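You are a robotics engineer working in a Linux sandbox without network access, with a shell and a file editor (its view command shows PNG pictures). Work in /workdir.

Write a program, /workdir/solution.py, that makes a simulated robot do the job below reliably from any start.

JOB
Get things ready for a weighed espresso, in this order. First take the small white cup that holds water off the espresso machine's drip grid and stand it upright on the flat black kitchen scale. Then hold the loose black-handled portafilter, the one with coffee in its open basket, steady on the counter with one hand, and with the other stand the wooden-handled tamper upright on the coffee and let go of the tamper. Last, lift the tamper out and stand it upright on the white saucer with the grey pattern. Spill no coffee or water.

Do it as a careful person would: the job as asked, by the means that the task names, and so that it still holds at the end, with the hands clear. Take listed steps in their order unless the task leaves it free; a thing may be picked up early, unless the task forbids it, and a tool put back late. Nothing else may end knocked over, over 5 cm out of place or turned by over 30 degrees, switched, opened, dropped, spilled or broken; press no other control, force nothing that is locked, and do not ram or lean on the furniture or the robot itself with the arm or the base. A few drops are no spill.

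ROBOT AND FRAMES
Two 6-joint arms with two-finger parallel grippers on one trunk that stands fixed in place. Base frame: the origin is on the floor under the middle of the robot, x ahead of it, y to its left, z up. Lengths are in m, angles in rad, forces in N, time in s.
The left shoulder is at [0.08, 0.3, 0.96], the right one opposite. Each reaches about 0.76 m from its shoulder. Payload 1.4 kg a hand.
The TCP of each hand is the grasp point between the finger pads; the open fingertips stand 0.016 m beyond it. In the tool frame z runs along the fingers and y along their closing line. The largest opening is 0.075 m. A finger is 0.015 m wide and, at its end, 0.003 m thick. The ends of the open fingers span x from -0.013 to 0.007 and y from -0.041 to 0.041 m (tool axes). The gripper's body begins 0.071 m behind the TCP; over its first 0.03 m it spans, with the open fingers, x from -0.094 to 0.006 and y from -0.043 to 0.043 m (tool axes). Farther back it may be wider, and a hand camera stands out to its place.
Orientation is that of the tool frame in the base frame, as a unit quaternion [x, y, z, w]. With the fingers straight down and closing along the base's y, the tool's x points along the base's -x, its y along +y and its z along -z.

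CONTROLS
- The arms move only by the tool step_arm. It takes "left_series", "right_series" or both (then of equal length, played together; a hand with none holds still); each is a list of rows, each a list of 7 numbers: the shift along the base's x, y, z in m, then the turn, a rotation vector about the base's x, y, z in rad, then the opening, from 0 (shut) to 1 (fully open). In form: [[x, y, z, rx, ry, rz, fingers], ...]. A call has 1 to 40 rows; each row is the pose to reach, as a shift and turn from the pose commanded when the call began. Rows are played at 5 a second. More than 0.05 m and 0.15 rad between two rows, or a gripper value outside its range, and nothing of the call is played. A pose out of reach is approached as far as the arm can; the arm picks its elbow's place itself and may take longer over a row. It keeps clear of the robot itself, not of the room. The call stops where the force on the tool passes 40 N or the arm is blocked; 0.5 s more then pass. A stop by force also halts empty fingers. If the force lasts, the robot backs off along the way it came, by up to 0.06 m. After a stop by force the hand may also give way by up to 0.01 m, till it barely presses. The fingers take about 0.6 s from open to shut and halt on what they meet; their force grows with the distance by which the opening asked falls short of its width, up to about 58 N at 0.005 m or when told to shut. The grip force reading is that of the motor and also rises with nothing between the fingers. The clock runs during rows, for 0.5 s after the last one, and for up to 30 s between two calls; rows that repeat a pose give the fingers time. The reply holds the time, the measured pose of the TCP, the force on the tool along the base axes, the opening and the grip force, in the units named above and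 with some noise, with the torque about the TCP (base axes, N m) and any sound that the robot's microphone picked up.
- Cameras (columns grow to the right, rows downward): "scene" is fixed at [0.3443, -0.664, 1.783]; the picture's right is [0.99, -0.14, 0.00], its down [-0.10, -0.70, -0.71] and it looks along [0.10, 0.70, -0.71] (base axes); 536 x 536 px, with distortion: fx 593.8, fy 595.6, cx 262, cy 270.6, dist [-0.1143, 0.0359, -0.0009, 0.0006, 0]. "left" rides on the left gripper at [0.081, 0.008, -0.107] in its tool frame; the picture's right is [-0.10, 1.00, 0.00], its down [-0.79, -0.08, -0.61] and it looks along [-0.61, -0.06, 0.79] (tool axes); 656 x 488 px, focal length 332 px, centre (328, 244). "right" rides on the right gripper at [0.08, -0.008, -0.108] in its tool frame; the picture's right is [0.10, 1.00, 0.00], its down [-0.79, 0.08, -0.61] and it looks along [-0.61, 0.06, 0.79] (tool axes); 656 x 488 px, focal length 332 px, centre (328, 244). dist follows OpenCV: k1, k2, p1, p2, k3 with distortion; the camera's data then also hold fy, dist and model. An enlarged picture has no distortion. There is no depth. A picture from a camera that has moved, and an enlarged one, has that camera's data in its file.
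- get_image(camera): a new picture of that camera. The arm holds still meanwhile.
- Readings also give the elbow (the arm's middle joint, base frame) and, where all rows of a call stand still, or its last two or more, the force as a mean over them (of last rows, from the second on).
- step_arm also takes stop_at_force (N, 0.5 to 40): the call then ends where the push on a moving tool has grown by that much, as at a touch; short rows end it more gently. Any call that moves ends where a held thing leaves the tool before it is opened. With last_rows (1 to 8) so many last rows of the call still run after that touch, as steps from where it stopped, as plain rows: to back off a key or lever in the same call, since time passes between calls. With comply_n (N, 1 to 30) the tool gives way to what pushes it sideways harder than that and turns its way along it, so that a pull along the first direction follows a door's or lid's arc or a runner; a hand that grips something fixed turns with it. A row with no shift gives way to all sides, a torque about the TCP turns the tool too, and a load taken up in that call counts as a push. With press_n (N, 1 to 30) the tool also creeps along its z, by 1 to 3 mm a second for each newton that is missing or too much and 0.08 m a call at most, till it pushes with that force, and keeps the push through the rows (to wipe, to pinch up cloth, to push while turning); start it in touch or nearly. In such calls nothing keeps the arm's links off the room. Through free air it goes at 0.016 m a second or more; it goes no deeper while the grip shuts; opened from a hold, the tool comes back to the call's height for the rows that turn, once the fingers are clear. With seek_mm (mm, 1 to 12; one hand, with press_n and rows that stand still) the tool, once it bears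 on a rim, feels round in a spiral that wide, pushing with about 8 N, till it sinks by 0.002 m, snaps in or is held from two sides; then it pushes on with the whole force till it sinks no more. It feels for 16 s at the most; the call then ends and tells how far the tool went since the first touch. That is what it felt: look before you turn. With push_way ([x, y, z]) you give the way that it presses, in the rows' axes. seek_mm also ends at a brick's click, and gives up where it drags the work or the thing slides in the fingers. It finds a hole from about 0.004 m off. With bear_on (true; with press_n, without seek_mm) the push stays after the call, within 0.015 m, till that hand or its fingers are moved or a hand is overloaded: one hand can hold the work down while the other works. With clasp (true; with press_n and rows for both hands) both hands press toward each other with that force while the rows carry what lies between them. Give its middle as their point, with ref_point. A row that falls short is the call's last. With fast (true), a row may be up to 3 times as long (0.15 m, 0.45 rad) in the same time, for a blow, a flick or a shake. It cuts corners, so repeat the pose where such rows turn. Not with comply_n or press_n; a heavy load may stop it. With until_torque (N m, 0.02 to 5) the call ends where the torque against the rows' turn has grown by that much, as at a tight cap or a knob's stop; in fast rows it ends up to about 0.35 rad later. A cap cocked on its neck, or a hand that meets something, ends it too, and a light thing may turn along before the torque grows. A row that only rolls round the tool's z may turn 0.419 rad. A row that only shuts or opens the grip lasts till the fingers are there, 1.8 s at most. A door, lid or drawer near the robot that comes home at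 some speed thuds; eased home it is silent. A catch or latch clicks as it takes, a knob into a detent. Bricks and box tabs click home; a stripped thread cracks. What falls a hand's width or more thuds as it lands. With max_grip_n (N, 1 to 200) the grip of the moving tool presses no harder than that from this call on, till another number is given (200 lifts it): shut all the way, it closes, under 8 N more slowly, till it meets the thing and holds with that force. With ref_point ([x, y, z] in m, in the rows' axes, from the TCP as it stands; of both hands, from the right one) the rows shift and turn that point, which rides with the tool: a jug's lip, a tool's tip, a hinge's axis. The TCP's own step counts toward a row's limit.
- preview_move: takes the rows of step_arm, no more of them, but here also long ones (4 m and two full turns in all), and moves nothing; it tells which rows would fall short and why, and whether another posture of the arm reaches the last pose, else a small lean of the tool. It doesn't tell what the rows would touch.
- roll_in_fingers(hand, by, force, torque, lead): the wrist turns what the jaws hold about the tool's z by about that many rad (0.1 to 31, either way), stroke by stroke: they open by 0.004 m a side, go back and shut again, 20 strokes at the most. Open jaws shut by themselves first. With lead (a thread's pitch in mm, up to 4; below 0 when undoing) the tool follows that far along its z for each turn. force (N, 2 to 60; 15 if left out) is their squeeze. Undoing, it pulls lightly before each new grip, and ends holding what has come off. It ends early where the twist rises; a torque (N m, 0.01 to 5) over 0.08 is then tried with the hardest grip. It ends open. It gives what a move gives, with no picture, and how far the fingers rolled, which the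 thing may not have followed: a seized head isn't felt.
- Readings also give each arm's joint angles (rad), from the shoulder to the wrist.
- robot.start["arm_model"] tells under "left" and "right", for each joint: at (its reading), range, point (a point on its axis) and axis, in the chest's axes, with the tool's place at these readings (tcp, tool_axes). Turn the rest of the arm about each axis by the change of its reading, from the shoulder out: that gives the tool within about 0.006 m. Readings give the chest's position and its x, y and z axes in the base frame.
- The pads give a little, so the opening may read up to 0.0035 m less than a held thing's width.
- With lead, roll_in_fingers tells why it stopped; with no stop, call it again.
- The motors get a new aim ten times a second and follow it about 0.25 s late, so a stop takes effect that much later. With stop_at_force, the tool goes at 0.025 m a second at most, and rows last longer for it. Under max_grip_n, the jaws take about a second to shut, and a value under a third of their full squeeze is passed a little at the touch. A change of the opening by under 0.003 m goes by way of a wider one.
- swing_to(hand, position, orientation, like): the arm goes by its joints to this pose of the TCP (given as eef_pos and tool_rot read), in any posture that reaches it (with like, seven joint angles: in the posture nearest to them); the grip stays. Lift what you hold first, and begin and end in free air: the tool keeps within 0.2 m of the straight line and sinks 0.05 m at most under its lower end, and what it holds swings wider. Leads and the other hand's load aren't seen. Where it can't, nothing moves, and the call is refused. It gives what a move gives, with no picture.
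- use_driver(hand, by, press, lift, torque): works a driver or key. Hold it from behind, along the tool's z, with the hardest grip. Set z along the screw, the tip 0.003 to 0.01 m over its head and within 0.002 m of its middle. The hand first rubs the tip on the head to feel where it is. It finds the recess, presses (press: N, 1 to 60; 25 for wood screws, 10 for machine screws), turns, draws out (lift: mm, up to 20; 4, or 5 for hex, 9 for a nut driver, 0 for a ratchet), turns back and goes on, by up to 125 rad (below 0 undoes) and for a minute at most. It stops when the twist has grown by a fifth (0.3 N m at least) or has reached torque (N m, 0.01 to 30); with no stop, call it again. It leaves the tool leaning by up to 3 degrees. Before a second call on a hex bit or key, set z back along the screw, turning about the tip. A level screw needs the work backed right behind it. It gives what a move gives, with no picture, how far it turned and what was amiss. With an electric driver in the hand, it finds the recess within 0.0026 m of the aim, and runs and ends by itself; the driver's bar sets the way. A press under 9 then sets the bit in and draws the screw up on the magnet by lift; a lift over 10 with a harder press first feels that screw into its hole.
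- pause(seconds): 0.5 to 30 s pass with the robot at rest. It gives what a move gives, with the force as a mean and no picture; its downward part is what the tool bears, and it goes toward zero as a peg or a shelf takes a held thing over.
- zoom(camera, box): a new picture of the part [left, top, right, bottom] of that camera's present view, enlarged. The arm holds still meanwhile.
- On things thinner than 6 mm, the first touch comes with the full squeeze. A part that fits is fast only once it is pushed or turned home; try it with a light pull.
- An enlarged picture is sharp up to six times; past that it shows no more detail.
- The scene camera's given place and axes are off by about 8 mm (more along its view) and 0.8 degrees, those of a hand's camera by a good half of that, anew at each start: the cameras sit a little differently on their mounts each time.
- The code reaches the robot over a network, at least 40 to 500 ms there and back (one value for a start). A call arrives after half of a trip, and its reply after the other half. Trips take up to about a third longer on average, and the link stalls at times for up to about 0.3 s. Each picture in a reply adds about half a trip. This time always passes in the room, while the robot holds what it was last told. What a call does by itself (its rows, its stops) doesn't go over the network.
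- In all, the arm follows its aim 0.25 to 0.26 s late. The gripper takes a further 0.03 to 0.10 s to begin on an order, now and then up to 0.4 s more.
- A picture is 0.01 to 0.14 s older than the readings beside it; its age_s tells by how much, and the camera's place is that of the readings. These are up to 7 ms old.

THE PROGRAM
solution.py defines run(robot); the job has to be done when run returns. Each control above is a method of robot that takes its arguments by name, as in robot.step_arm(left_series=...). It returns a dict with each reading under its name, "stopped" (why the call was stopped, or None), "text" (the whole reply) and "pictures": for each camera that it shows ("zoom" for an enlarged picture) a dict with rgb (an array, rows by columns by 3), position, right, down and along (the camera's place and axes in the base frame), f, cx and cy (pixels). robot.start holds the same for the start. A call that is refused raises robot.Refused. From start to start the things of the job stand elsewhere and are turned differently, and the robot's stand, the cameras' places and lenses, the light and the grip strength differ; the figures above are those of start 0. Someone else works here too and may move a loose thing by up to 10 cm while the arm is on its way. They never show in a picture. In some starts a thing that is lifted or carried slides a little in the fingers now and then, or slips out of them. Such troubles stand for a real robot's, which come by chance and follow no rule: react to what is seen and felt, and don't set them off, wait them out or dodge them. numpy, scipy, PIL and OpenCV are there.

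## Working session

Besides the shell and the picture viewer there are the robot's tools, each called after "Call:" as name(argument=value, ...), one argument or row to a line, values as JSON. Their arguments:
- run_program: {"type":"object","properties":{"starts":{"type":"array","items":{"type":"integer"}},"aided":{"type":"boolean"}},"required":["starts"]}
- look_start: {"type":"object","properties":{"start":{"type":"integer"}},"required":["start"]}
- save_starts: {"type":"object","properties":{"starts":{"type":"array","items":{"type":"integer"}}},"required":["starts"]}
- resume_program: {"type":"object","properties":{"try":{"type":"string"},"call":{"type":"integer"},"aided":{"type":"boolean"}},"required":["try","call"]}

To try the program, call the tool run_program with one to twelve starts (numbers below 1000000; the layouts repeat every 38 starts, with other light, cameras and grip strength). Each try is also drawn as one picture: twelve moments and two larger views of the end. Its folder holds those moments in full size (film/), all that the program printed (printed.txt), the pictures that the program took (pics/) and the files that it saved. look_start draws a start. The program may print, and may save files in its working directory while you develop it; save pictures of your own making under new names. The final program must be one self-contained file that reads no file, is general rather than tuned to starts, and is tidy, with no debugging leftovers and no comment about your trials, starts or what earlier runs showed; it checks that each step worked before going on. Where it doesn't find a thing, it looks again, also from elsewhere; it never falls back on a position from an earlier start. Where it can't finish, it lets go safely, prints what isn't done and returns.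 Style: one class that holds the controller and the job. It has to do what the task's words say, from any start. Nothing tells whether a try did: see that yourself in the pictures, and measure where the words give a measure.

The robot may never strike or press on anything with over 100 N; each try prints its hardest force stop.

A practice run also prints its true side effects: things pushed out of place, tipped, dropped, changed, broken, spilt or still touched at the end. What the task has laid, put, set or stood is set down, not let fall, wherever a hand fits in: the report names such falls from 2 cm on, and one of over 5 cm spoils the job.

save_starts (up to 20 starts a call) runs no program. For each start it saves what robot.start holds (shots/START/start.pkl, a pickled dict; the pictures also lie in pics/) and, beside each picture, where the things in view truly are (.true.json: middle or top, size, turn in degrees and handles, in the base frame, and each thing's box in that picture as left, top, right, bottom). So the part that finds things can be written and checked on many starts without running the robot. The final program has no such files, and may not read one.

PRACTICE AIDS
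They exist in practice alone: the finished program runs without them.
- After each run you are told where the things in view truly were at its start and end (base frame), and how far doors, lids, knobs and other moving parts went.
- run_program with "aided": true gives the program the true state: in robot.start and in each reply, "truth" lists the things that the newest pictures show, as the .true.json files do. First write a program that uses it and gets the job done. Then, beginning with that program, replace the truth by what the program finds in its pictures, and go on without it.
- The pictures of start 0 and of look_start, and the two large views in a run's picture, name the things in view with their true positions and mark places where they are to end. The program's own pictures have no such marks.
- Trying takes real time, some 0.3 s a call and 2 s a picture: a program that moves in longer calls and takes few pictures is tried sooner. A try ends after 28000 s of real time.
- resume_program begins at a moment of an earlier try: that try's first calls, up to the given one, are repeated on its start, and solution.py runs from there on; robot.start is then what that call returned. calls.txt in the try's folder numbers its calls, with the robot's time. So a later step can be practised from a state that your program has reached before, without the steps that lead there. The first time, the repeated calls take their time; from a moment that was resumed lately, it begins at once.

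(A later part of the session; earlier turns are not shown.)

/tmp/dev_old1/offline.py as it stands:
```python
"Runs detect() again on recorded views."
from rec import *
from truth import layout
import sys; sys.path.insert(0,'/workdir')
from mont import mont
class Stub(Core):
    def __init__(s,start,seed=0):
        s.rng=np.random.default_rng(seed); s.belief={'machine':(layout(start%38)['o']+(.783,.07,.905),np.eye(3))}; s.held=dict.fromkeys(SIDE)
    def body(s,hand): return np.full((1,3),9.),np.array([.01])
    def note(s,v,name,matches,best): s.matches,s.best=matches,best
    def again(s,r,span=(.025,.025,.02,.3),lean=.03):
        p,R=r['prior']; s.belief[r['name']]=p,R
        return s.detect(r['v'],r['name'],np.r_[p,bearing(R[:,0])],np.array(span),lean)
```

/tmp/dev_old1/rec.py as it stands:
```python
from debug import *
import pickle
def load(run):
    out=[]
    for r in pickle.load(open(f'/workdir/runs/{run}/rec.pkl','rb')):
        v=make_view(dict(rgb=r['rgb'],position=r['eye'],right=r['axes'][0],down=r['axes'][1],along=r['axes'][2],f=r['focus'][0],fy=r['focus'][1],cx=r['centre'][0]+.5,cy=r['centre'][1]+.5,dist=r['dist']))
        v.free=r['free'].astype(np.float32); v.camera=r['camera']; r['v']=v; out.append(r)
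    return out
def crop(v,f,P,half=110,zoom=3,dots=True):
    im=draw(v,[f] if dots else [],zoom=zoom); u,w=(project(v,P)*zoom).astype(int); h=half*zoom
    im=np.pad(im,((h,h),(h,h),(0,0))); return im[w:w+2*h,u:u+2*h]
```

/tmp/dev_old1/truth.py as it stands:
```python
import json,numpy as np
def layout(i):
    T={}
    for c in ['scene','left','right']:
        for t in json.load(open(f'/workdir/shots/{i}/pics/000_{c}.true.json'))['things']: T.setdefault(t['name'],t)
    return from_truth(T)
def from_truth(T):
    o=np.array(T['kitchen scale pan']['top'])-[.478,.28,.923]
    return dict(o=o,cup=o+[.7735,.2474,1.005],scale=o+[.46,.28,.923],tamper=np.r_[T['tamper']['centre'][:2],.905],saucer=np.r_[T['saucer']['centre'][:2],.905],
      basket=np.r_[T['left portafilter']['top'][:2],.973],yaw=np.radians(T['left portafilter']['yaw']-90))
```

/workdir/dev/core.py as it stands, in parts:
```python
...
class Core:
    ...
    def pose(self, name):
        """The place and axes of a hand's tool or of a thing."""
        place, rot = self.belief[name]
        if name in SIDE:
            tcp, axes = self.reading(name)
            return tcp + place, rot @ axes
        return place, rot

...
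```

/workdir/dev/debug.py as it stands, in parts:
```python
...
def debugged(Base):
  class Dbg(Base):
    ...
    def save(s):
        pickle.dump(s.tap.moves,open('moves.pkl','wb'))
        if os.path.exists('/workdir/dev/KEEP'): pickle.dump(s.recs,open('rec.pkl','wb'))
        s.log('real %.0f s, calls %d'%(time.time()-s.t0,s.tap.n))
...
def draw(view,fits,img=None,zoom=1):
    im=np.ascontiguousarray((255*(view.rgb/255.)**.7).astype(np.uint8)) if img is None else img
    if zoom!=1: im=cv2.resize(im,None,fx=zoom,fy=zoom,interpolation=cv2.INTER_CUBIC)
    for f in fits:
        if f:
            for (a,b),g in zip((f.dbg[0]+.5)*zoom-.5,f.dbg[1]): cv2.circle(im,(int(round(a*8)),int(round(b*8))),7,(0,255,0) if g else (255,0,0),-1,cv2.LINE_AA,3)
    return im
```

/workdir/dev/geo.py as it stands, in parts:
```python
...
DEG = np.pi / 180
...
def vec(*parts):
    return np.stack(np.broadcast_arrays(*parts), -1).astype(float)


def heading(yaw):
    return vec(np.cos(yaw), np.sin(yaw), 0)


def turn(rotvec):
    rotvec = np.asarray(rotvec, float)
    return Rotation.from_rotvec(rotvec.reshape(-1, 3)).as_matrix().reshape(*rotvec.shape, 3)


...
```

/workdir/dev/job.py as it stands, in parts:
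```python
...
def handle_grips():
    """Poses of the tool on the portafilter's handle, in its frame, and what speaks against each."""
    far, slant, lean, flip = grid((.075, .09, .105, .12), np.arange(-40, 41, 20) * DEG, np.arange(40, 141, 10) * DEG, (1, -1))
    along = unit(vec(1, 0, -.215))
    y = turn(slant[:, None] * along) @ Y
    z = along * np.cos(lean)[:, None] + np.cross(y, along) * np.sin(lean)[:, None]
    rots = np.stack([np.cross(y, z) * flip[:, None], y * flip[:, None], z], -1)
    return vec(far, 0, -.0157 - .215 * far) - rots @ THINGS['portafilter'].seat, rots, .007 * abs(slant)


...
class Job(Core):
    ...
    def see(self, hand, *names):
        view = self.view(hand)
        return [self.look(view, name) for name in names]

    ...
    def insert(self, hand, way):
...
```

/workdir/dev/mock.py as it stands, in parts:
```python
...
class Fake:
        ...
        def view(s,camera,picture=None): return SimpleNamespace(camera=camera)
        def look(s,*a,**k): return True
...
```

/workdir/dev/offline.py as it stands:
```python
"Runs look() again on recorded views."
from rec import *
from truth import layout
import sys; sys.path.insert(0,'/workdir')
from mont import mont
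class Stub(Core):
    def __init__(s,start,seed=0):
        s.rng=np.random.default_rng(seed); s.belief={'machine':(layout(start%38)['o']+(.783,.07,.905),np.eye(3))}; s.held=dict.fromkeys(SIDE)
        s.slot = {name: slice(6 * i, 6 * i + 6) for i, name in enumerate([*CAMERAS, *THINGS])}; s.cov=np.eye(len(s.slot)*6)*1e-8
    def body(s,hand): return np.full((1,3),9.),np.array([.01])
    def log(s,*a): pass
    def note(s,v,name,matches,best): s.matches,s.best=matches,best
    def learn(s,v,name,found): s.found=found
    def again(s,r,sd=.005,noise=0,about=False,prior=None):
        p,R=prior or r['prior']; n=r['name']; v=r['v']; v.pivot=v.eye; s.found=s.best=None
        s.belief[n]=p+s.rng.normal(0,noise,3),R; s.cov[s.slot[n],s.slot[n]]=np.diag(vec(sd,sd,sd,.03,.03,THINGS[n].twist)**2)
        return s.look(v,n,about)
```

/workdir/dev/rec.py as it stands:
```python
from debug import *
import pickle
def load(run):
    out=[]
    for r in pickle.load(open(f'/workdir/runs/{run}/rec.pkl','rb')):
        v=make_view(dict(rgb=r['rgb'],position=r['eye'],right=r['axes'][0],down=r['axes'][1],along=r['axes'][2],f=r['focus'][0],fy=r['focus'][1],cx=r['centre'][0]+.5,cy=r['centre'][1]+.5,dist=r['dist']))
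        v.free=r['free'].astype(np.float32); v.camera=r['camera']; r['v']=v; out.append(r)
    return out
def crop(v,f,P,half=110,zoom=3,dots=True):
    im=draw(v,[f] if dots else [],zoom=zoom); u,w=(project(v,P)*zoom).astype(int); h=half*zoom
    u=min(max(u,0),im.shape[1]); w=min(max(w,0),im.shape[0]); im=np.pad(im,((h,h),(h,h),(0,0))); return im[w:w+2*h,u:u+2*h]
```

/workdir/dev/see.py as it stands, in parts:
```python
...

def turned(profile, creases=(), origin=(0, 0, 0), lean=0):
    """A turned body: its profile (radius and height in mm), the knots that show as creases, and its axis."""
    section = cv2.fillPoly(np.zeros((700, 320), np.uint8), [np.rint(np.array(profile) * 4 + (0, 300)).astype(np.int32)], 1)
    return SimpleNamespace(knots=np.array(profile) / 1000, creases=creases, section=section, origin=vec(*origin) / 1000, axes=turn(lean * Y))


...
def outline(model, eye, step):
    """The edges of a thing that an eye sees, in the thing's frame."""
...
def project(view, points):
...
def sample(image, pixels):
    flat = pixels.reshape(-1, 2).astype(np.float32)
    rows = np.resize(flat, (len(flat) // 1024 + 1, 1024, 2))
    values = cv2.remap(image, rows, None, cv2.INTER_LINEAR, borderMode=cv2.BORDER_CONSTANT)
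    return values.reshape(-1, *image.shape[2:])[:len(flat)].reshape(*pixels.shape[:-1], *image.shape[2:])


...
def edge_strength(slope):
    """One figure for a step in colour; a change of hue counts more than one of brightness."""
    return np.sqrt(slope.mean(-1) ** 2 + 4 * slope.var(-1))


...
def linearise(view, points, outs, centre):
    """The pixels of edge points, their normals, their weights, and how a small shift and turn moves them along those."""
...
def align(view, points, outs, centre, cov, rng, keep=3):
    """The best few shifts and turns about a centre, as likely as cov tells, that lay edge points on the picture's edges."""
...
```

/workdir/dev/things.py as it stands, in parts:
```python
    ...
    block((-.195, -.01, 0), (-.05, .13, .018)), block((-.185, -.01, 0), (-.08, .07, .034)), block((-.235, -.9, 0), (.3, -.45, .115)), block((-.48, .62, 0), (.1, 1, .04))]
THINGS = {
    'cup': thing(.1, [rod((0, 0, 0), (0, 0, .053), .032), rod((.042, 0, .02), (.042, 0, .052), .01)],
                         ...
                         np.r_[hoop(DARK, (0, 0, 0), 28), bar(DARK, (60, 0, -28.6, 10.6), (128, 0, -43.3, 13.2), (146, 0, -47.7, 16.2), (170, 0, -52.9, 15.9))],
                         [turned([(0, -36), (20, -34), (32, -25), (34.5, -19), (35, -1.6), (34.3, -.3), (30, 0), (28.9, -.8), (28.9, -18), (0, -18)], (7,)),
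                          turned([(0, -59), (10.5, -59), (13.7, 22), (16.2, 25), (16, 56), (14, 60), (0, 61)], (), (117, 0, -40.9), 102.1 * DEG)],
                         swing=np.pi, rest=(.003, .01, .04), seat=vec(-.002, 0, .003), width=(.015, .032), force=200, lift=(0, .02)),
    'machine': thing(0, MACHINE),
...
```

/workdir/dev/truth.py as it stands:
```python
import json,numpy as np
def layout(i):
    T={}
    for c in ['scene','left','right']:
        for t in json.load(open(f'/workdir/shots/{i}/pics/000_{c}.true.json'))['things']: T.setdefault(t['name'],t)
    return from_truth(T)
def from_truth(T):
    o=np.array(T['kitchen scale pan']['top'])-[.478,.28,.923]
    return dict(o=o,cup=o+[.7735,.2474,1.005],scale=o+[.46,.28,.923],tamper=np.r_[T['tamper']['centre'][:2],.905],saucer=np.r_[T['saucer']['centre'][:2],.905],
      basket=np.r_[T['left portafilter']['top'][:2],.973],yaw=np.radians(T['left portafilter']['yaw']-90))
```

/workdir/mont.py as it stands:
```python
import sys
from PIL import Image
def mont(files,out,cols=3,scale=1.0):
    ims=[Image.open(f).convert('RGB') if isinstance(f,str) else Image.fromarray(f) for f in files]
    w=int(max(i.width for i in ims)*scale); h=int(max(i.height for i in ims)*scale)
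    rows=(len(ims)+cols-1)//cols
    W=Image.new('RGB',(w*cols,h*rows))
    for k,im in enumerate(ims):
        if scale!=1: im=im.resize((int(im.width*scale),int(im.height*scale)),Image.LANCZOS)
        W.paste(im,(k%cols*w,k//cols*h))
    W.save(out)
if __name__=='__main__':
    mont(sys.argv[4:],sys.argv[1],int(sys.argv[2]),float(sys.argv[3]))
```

View /tmp/a.png

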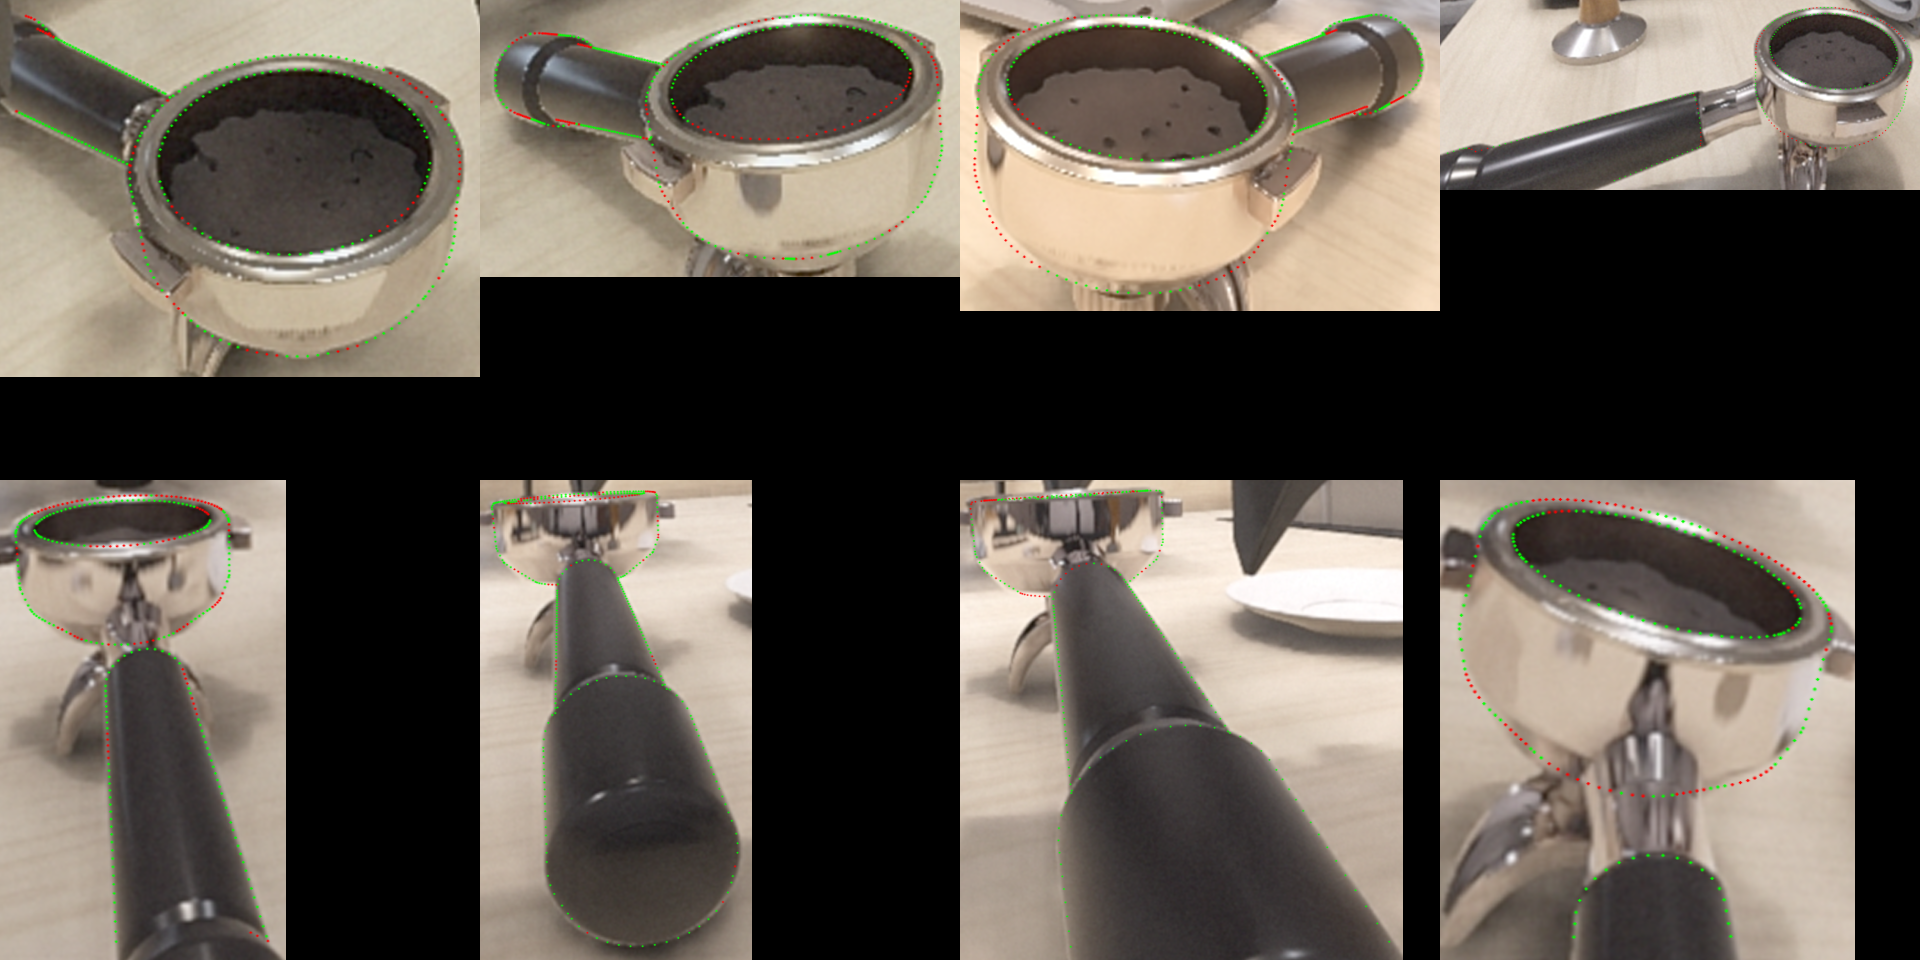

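```bash
cd /workdir; cat > /tmp/cal.py <<'E'
import sys; sys.path.insert(0,'/workdir/dev')
from offline import *
keep=pickle.load(open('/tmp/pf.pkl','rb')); V=[]
for run in ('010_start0','010_start10','016_start10'):
    R={r['k']:r for r in load(run)}
    V+=[[R[k]['v'],p,rot] for rn,k,p,rot in keep if rn==run]
P=dict(rb=34.2,zb=-19,r2=31.5,z2=-25,r3=20,z3=-33,ro=35,zo=-1.6,rc=33.6,ri=30,zi=-1.1,s0=-59,r0=10.5,r1=13.7,s1=22,rk=16.2,s2=25,rk2=16,s3=56,r4=14,s4=60,hz=-40.9,lean=102.1)
def make(P):
    g=SimpleNamespace(**P)
    return SimpleNamespace(exact=NONE,bodies=[turned([(0,g.z3-1),(g.r3,g.z3),(g.r2,g.z2),(g.rb,g.zb),(g.rb,-3.5),(g.ro,g.zo),(g.rc,0),(g.ri,0),(28.9,g.zi),(28.9,-18),(0,-18)],(8,)),
      turned([(0,g.s0),(g.r0,g.s0),(g.r1,g.s1),(g.rk,g.s2),(g.rk2,g.s3),(g.r4,g.s4),(0,g.s4+1)],(),(117,0,g.hz),g.lean*DEG)])
def score(P,update=False):
    m=make(P); tot=[]
    for x in V:
        v,p,rot=x
        def edges(place,rot):
            pts,outs=outline(m,(v.eye-place)@rot,.002); pts,outs=place+pts@rot.T,outs@rot.T
            s=sample(v.free,project(v,pts))>.99; return pts[s],outs[s],1
        f=fit(v,edges,p,rot,vec(.01,.01,.01,.05,.05,.05)); px,good,res,pts,across=f.dbg
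        w=(abs(across@across.T)>.92).sum(1)**-.5
        line=px[:,None]+np.array([-1,1])[:,None]*across[:,None]; c=sum(sample(v.image,line+k*across[:,None,::-1]*(1,-1)) for k in(-1.2,0,1.2))/3
        st=edge_strength((c[:,0]-c[:,1])/(12+.1*c.mean((1,2))[:,None])); tot.append((np.sum(w*st/(st+.6)*np.exp(-res**2/3))/w.sum(),f.quality))
        if update: x[1:]=f.place,f.rot
    return np.mean(tot,0)
t=time.time(); best=score(P,True)[0]
for step in (1,1,.5,.5,.25):
    for k in P:
        d=step*(.3 if k in('lean',) else .5 if k[0]=='r' and k not in('r2','r3') or k in('zi','zo','hz') else 1.5)
        for sgn in(1,-1):
            Q=dict(P); Q[k]+=sgn*d
            if Q['zi']>-.2 or Q['zo']>-.3 or Q['ri']<29.1 or Q['rc']>Q['ro']-.1 or Q['s2']<=Q['s1'] or Q['zo']<-3.3: continue
            s=score(Q)[0]
            if s>best: best,P=s,Q; break
    r=score(P,True); best=score(P)[0]; print(r,{k:round(v,2) for k,v in P.items()},'%.0fs'%(time.time()-t),flush=True)
E
timeout 570 python3 /tmp/cal.py
```

```text
[0.575  0.7631] {'rb': 33.7, 'zb': -17.5, 'r2': 30.0, 'z2': -25, 'r3': 21.5, 'z3': -33, 'ro': 35, 'zo': -1.6, 'rc': 33.6, 'ri': 30.5, 'zi': -0.6, 's0': -60.5, 'r0': 10.5, 'r1': 13.7, 's1': 23.5, 'rk': 15.7, 's2': 25, 'rk2': 16, 's3': 56, 'r4': 13.5, 's4': 60, 'hz': -41.4, 'lean': 102.4} 56s
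[0.5827 0.7777] {'rb': 34.2, 'zb': -17.5, 'r2': 30.0, 'z2': -25, 'r3': 23.0, 'z3': -31.5, 'ro': 35, 'zo': -1.6, 'rc': 33.6, 'ri': 31.0, 'zi': -0.6, 's0': -62.0, 'r0': 10.0, 'r1': 13.7, 's1': 22.0, 'rk': 15.7, 's2': 25, 'rk2': 16, 's3': 56, 'r4': 13.0, 's4': 60, 'hz': -41.4, 'lean': 102.7} 101s
[0.5872 0.7893] {'rb': 33.95, 'zb': -18.25, 'r2': 30.0, 'z2': -25, 'r3': 23.75, 'z3': -31.5, 'ro': 35, 'zo': -1.35, 'rc': 33.6, 'ri': 31.0, 'zi': -0.6, 's0': -62.0, 'r0': 10.0, 'r1': 13.45, 's1': 22.0, 'rk': 15.7, 's2': 24.25, 'rk2': 16, 's3': 55.25, 'r4': 12.75, 's4': 59.25, 'hz': -41.4, 'lean': 102.7} 145s
[0.5906 0.7958] {'rb': 33.95, 'zb': -18.25, 'r2': 30.0, 'z2': -25, 'r3': 23.75, 'z3': -31.5, 'ro': 35, 'zo': -1.35, 'rc': 33.6, 'ri': 31.25, 'zi': -0.35, 's0': -62.0, 'r0': 10.0, 'r1': 13.45, 's1': 22.0, 'rk': 15.7, 's2': 24.25, 'rk2': 15.75, 's3': 55.25, 'r4': 12.5, 's4': 59.25, 'hz': -41.65, 'lean': 102.7} 190s
[0.5954 0.8023] {'rb': 33.83, 'zb': -18.25, 'r2': 29.62, 'z2': -25.38, 'r3': 23.75, 'z3': -31.5, 'ro': 35, 'zo': -1.23, 'rc': 33.73, 'ri': 31.38, 'zi': -0.48, 's0': -62.38, 'r0': 10.0, 'r1': 13.32, 's1': 21.62, 'rk': 15.7, 's2': 24.25, 'rk2': 15.62, 's3': 55.25, 'r4': 12.5, 's4': 59.25, 'hz': -41.77, 'lean': 102.77} 244s
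```

```bash
cd /workdir; python3 - <<'E'
s=open('dev/things.py').read()
a=s.index("[turned([(0, -36)"); b=s.index("                         swing=np.pi, rest")
s=s[:a]+'''[turned([(0, -32.5), (23.8, -31.5), (29.6, -25.4), (33.8, -18.2), (33.8, -3.5), (35, -1.2), (33.7, 0), (31.4, 0), (28.9, -.5),
                                  (28.9, -18), (0, -18)], (8,)), turned(HANDLE, (), (117, 0, -41.8), 102.8 * DEG * Y)],
'''+s[b:]
s=s.replace("THINGS = {","HANDLE = [(0, -62.4), (10, -62.4), (13.3, 21.6), (15.7, 24.2), (15.6, 55.2), (12.5, 59.2), (0, 60.2)]\nTHINGS = {")
open('dev/things.py','w').write(s)
s=open('dev/see.py').read()
s=s.replace("origin=(0, 0, 0), lean=0)","origin=(0, 0, 0), lean=(0, 0, 0))").replace("axes=turn(lean * Y)","axes=turn(lean)")
open('dev/see.py','w').write(s)
s=open('dev/job.py').read()
s=s.replace("vec(1, 0, -.215)","vec(1, 0, -.227)").replace("-.0157 - .215 * far","-.0152 - .227 * far")
open('dev/job.py','w').write(s)
E
python3 mont.py /tmp/a.png 6 .6 $(for i in 1 2 4 5 8 12 13 17 19 21 23 26 28 29 31 33 36 37; do echo shots/$i/pics/000_scene.png; done)
```

```text
(no output)
```

View /tmp/a.png

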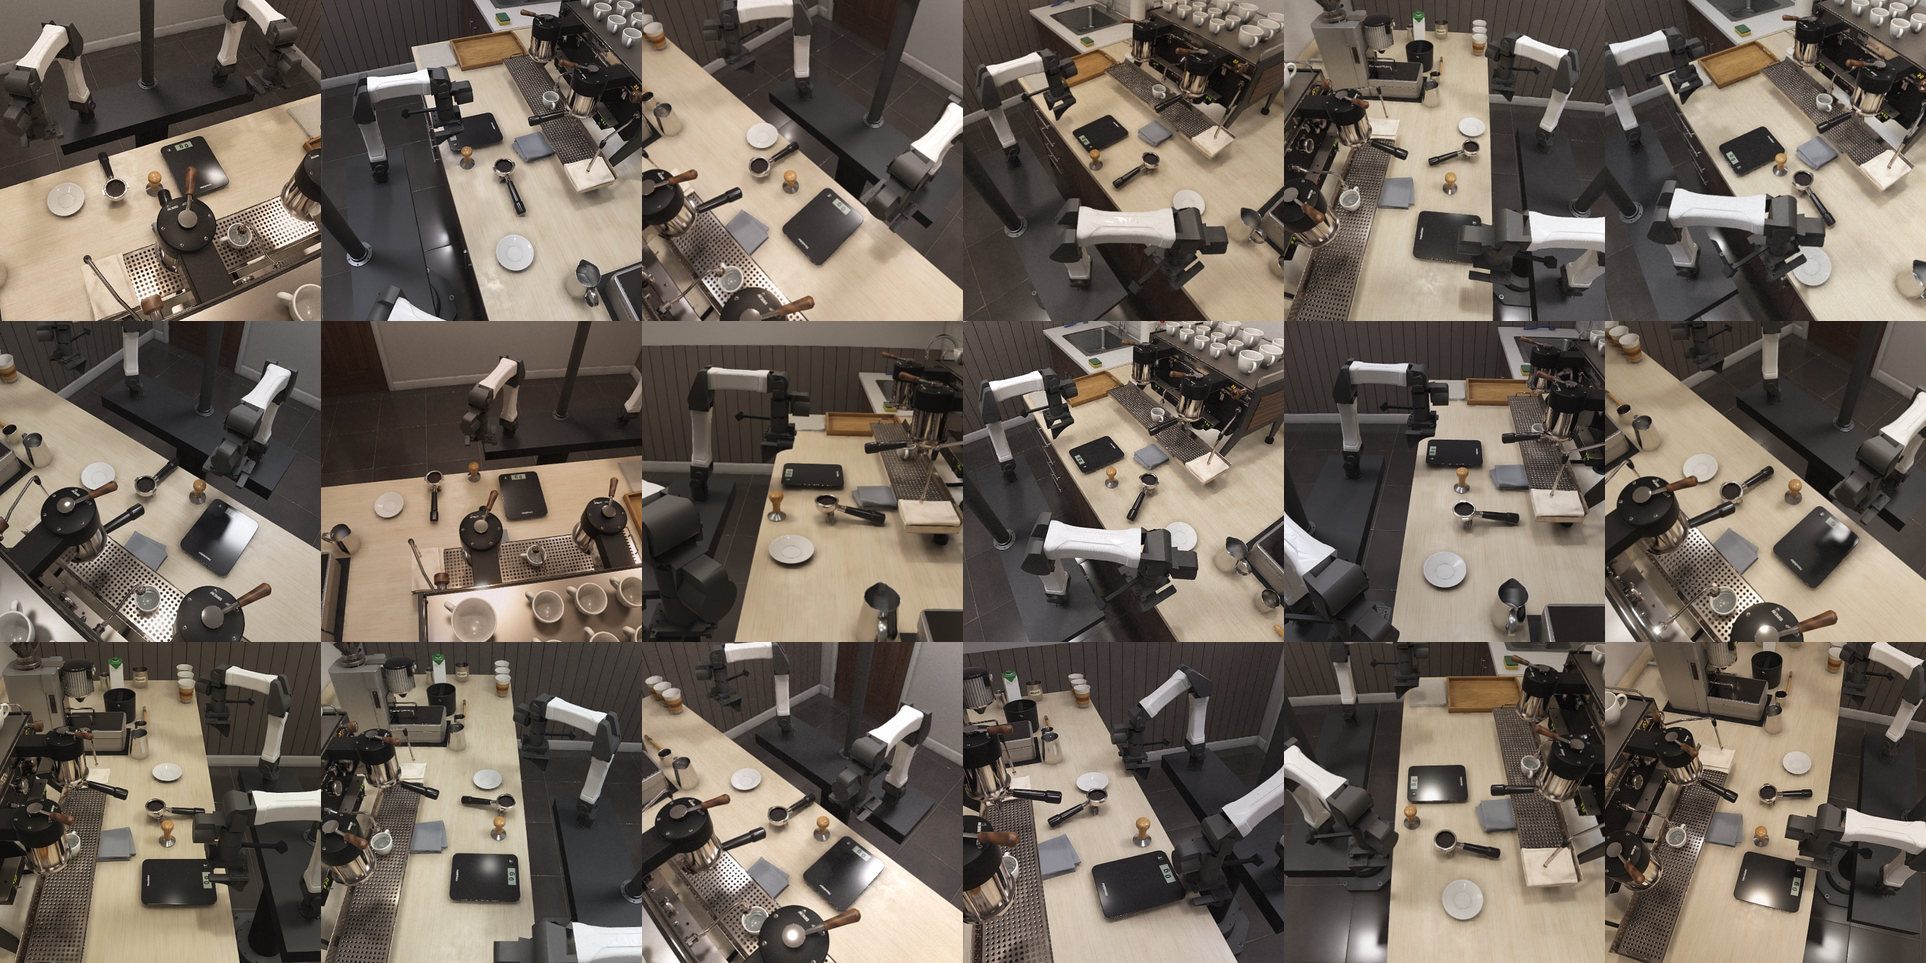

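```bash
cd /workdir; cat > /tmp/l4.py <<'E'
import sys; sys.path.insert(0,'/workdir/dev')
from offline import *
R={r['k']:r for r in load('016_start0')}; Q={r['k']:r for r in load('016_start10')}
mont([draw(r['v'],[])[::-1,::-1].copy() for r in (R[3],R[4],R[19],R[10],Q[10],Q[27])],'/tmp/a.png',3,.95)
E
python3 /tmp/l4.py
```

```text
(no output)
```

View /tmp/a.png

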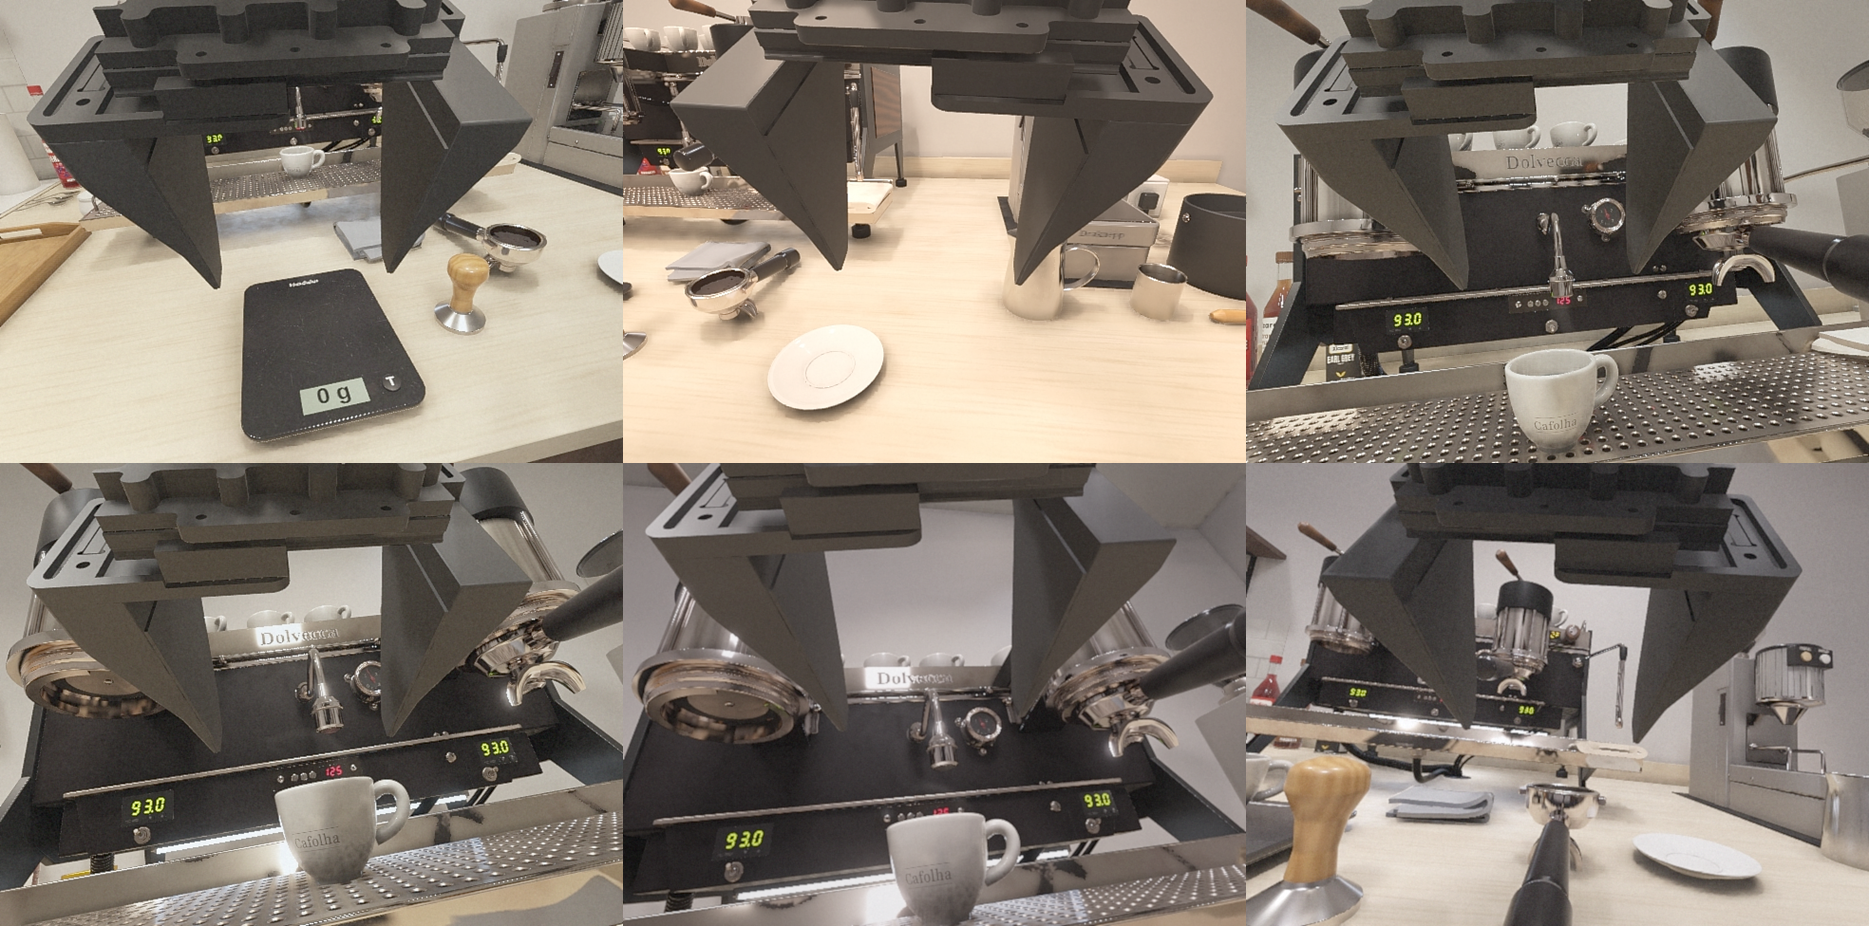

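```bash
cd /workdir; cat > /tmp/mv.py <<'E'
"scene views corrected with the truth"
import sys; sys.path.insert(0,'/workdir/dev')
from mock import *
out=[]
for n in range(38):
    f=Fake(n); b=type('C',(Core,),dict(log=lambda *a:0))(f); W=layout(n)
    for name,p,y in (('tamper',W['tamper'],0),('saucer',W['saucer'],0),('scale',W['scale']-.018*Z,0),('portafilter',W['basket'],W['yaw']),('machine',W['o']+(.783,.07,.905),0)):
        b.put(name,p,turn(y*Z),.001)
    v=b.view('scene',f.start['pictures']['scene']); r=[b.look(v,k) for k in('scale','saucer','tamper','portafilter')]
    print(n,r,end='; '); v.maps=[]; v.tones=None; out.append((n,v,b.pose('machine')[0]))
pickle.dump(out,open('/tmp/mv.pkl','wb'))
E
python3 /tmp/mv.py
cat > /tmp/mo.py <<'E'
import sys; sys.path.insert(0,'/workdir/dev')
from offline import *
V=pickle.load(open('/tmp/mv.pkl','rb')); ims=[]
def line(a,b): return bar(DARK,(*a,0),(*b,0))[::2]
def model():
    head=[(0,-70),(48,-70),(48,30),(56,30),(56,68),(54,70),(0,70)]
    lev=[(0,-25),(7,-25),(10.5,25),(8,30),(0,30)]
    return SimpleNamespace(exact=np.r_[line((-85,-200,100),(-85,540,100)),line((-85,-200,70),(-85,540,70))],
      bodies=[turned(head,(3,),(0,y,325)) for y in(0,322)]+[turned(lev,(),(-78,y+41,412),85*DEG*heading(242*DEG)) for y in(0,322)]+[turned(HANDLE,(),(-115.2,20.3,210),102.8*DEG*heading(260*DEG))])
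m=model()
for n in (1,2,4,8,21,29):
    _,v,p=V[n]; pts,outs=outline(m,v.eye-p,.005); px=project(v,pts+p)
    im=draw(v,[SimpleNamespace(dbg=(px,np.ones(len(px),bool)))],zoom=2); u,w=(project(v,p+vec(-.04,.05,.24))*2).astype(int); u=np.clip(u,310,1072-310); w=np.clip(w,310,1072-310)
    ims.append(im[w-310:w+310,u-310:u+310])
mont(ims,'/tmp/a.png',3,1)
E
python3 /tmp/mo.py && echo ok
```

```text
0 [True, True, True, True]; 1 [True, True, True, True]; 2 [True, True, True, True]; 3 [True, True, True, True]; 4 [True, True, True, True]; 5 [True, True, True, True]; 6 [True, True, True, True]; 7 [True, True, True, True]; 8 [True, True, True, True]; 9 [True, True, True, True]; 10 [True, True, True, True]; 11 [True, True, True, True]; 12 [True, True, True, True]; 13 [True, True, True, True]; 14 [True, True, True, True]; 15 [True, True, True, True]; 16 [False, True, True, True]; 17 [True, True, True, True]; 18 [True, True, True, True]; 19 [True, True, True, True]; 20 [True, True, True, True]; 21 [True, True, True, True]; 22 [True, True, True, True]; 23 [True, True, True, True]; 24 [True, True, True, True]; 25 [True, True, True, True]; 26 [True, True, True, True]; 27 [True, True, True, True]; 28 [True, True, True, True]; 29 [True, True, True, True]; 30 [True, True, True, True]; 31 [True, True, True, True]; 32 [True, True, True, True]; 33 [True, True, True, True]; 34 [True, True, True, True]; 35 [True, True, True, True]; 36 [True, True, True, True]; 37 [True, True, True, True]; ok
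```

View /tmp/a.png

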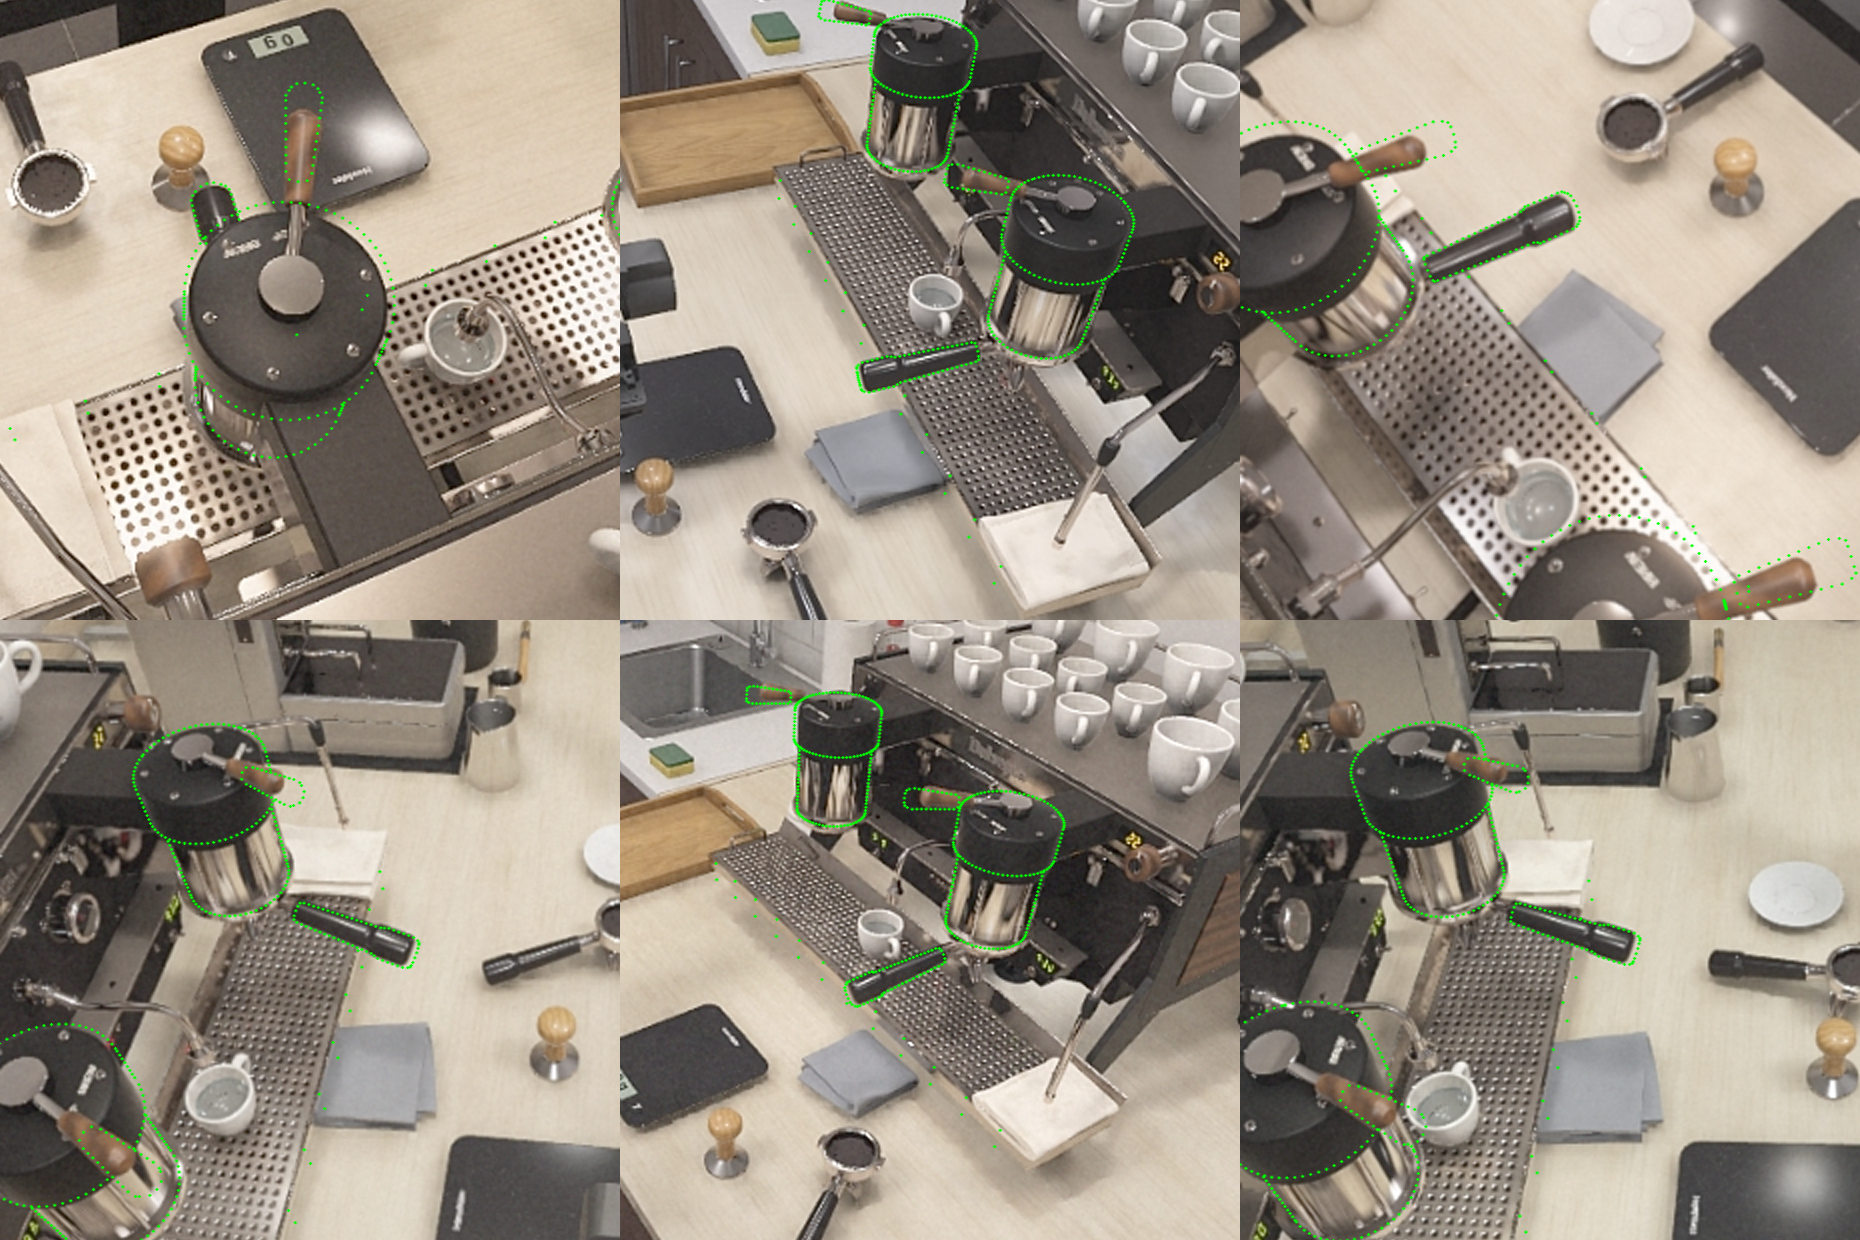

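```bash
cd /workdir; cat > /tmp/cal2.py <<'E'
import sys; sys.path.insert(0,'/workdir/dev')
from offline import *
V=[[v,p,np.eye(3),p] for n,v,p in pickle.load(open('/tmp/mv.pkl','rb')) if n in(0,1,2,4,5,8,12,17,19,23,26,29,33,36)]
P=dict(rc=54,z0=355,z1=393,rh=48,hx=0,hy=0,y2=322,ld=77,lz=410,la=152,lr0=7,lr1=10,l0=-24,l1=20,pd=117,pz=210,pa=170,tx=-83,tz=101)
def make(P):
    g=SimpleNamespace(**P); head=[(0,-60),(g.rh,-60),(g.rh,g.z0-325),(g.rc,g.z0-325),(g.rc,g.z1-327),(g.rc-2,g.z1-325),(0,g.z1-325)]
    lev=[(0,g.l0),(g.lr0,g.l0),(g.lr1,g.l1),(g.lr1-3,g.l1+4),(0,g.l1+5)]; o=vec(g.hx,g.hy,0)
    return SimpleNamespace(exact=bar(DARK,*[(g.tx,y,g.tz,0) for y in range(-120,541,110)])[::2],
      bodies=[turned(head,(3,),o+(0,y,325)) for y in(0,g.y2)]+[turned(lev,(),o+g.ld*heading(g.la*DEG)+(0,y,g.lz),85*DEG*heading((g.la+90)*DEG)) for y in(0,g.y2)]+[turned(HANDLE,(),o+g.pd*heading(g.pa*DEG)+g.pz*Z,102.8*DEG*heading((g.pa+90)*DEG))])
def mk(m,v):
    def edges(place,rot):
        pts,outs=outline(m,(v.eye-place)@rot,.008); pts,outs=place+pts@rot.T,outs@rot.T
        s=sample(v.free,project(v,pts))>.99; return pts[s],outs[s],1
    return edges
def score(P,update=False):
    m=make(P); tot=[]
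    for x in V:
        v,p,rot,_=x; edges=mk(m,v)
        if update:
            f=max((fit(v,edges,p+s[:3],turn(s[3:])@rot,vec(.01,.01,.01,.01,.01,.01)) for s in align(v,*edges(p,rot)[:2],p,np.diag(vec(.004,.004,.004,.005,.005,.005)**2),np.random.default_rng(0),2)),key=lambda f:f.quality); x[1:3]=p,rot=f.place,f.rot; v.q=f.quality; v.f=f
        pts,outs,_=edges(p,rot); px,across,w,_=linearise(v,pts,outs,p)
        line=px[:,None]+np.arange(-4,5)[:,None]*across[:,None]; c=sum(sample(v.image,line+k*across[:,None,::-1]*(1,-1)) for k in(-1.2,0,1.2))/3
        st=edge_strength((c[:,:-2]-c[:,2:])/(12+.1*c[:,1:-1].mean(-1,keepdims=True))); tot.append(((st/(st+1.5))@np.exp(-np.arange(-3,4)**2/3))@w)
    return np.mean(tot)
t=time.time()
for step in (2,2,1,1,.5,.5):
    best=score(P,True)
    for k in P:
        if k in('hx','hy'): continue
        d=step*(.5 if k in('la','pa','lr0','lr1') else 1)
        for sgn in(1,-1):
            ok=False
            while True:
                Q=dict(P); Q[k]+=sgn*d; s=score(Q)
                if s<=best: break
                best,P,ok=s,Q,True
            if ok: break
    print('%.3f %.2f'%(best,np.mean([x[0].q for x in V])),P,np.round(np.mean([x[1]-x[3] for x in V],0)*1e3,1),np.round(np.std([x[1]-x[3] for x in V],0)*1e3,1),'%.0fs'%(time.time()-t),flush=True)
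print([round(x[0].q,2) for x in V])
mont([draw(x[0],[x[0].f]) for x in V[:8]],'/tmp/a.png',4,.9)
E
timeout 570 python3 /tmp/cal2.py
```

```text
1.202 0.54 {'rc': 54, 'z0': 341, 'z1': 391, 'rh': 44, 'hx': 0, 'hy': 0, 'y2': 322, 'ld': 77, 'lz': 412, 'la': 152, 'lr0': 6.0, 'lr1': 10, 'l0': -28, 'l1': 20, 'pd': 113, 'pz': 212, 'pa': 170, 'tx': -83, 'tz': 101} [-3.2 -1.  -1.3] [2.1 3.  5.4] 47s
1.274 0.69 {'rc': 54, 'z0': 341, 'z1': 391, 'rh': 44, 'hx': 0, 'hy': 0, 'y2': 322, 'ld': 77, 'lz': 412, 'la': 152, 'lr0': 6.0, 'lr1': 10, 'l0': -28, 'l1': 20, 'pd': 113, 'pz': 212, 'pa': 170, 'tx': -83, 'tz': 101} [-4.   0.1  0.6] [2.  4.1 3.2] 76s
1.285 0.69 {'rc': 53, 'z0': 340, 'z1': 392, 'rh': 43, 'hx': 0, 'hy': 0, 'y2': 322, 'ld': 78, 'lz': 412, 'la': 152, 'lr0': 6.0, 'lr1': 10, 'l0': -30, 'l1': 20, 'pd': 112, 'pz': 211, 'pa': 170, 'tx': -83, 'tz': 101} [-4.1  0.4  0.7] [2.1 3.8 2.9] 108s
1.287 0.73 {'rc': 53, 'z0': 340, 'z1': 392, 'rh': 43, 'hx': 0, 'hy': 0, 'y2': 322, 'ld': 78, 'lz': 412, 'la': 152, 'lr0': 6.0, 'lr1': 10, 'l0': -30, 'l1': 20, 'pd': 112, 'pz': 211, 'pa': 170, 'tx': -83, 'tz': 101} [-4.3  0.3  0.7] [2.2 3.6 3.2] 132s
1.289 0.73 {'rc': 53, 'z0': 340, 'z1': 392, 'rh': 43, 'hx': 0, 'hy': 0, 'y2': 322, 'ld': 78, 'lz': 412, 'la': 152, 'lr0': 6.0, 'lr1': 10, 'l0': -29.0, 'l1': 20, 'pd': 112.5, 'pz': 210.5, 'pa': 170, 'tx': -83, 'tz': 101} [-4.4  0.4  0.8] [2.4 3.6 3.1] 155s
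1.288 0.73 {'rc': 53, 'z0': 340, 'z1': 392, 'rh': 43, 'hx': 0, 'hy': 0, 'y2': 322, 'ld': 78, 'lz': 412, 'la': 152, 'lr0': 6.25, 'lr1': 10, 'l0': -28.5, 'l1': 20, 'pd': 112.5, 'pz': 210.5, 'pa': 170, 'tx': -83, 'tz': 101} [-4.4  0.3  0.7] [2.3 3.7 3.2] 175s
[np.float64(0.75), np.float64(0.73), np.float64(0.71), np.float64(0.8), np.float64(0.71), np.float64(0.76), np.float64(0.64), np.float64(0.72), np.float64(0.62), np.float64(0.69), np.float64(0.81), np.float64(0.76), np.float64(0.74), np.float64(0.77)]
```

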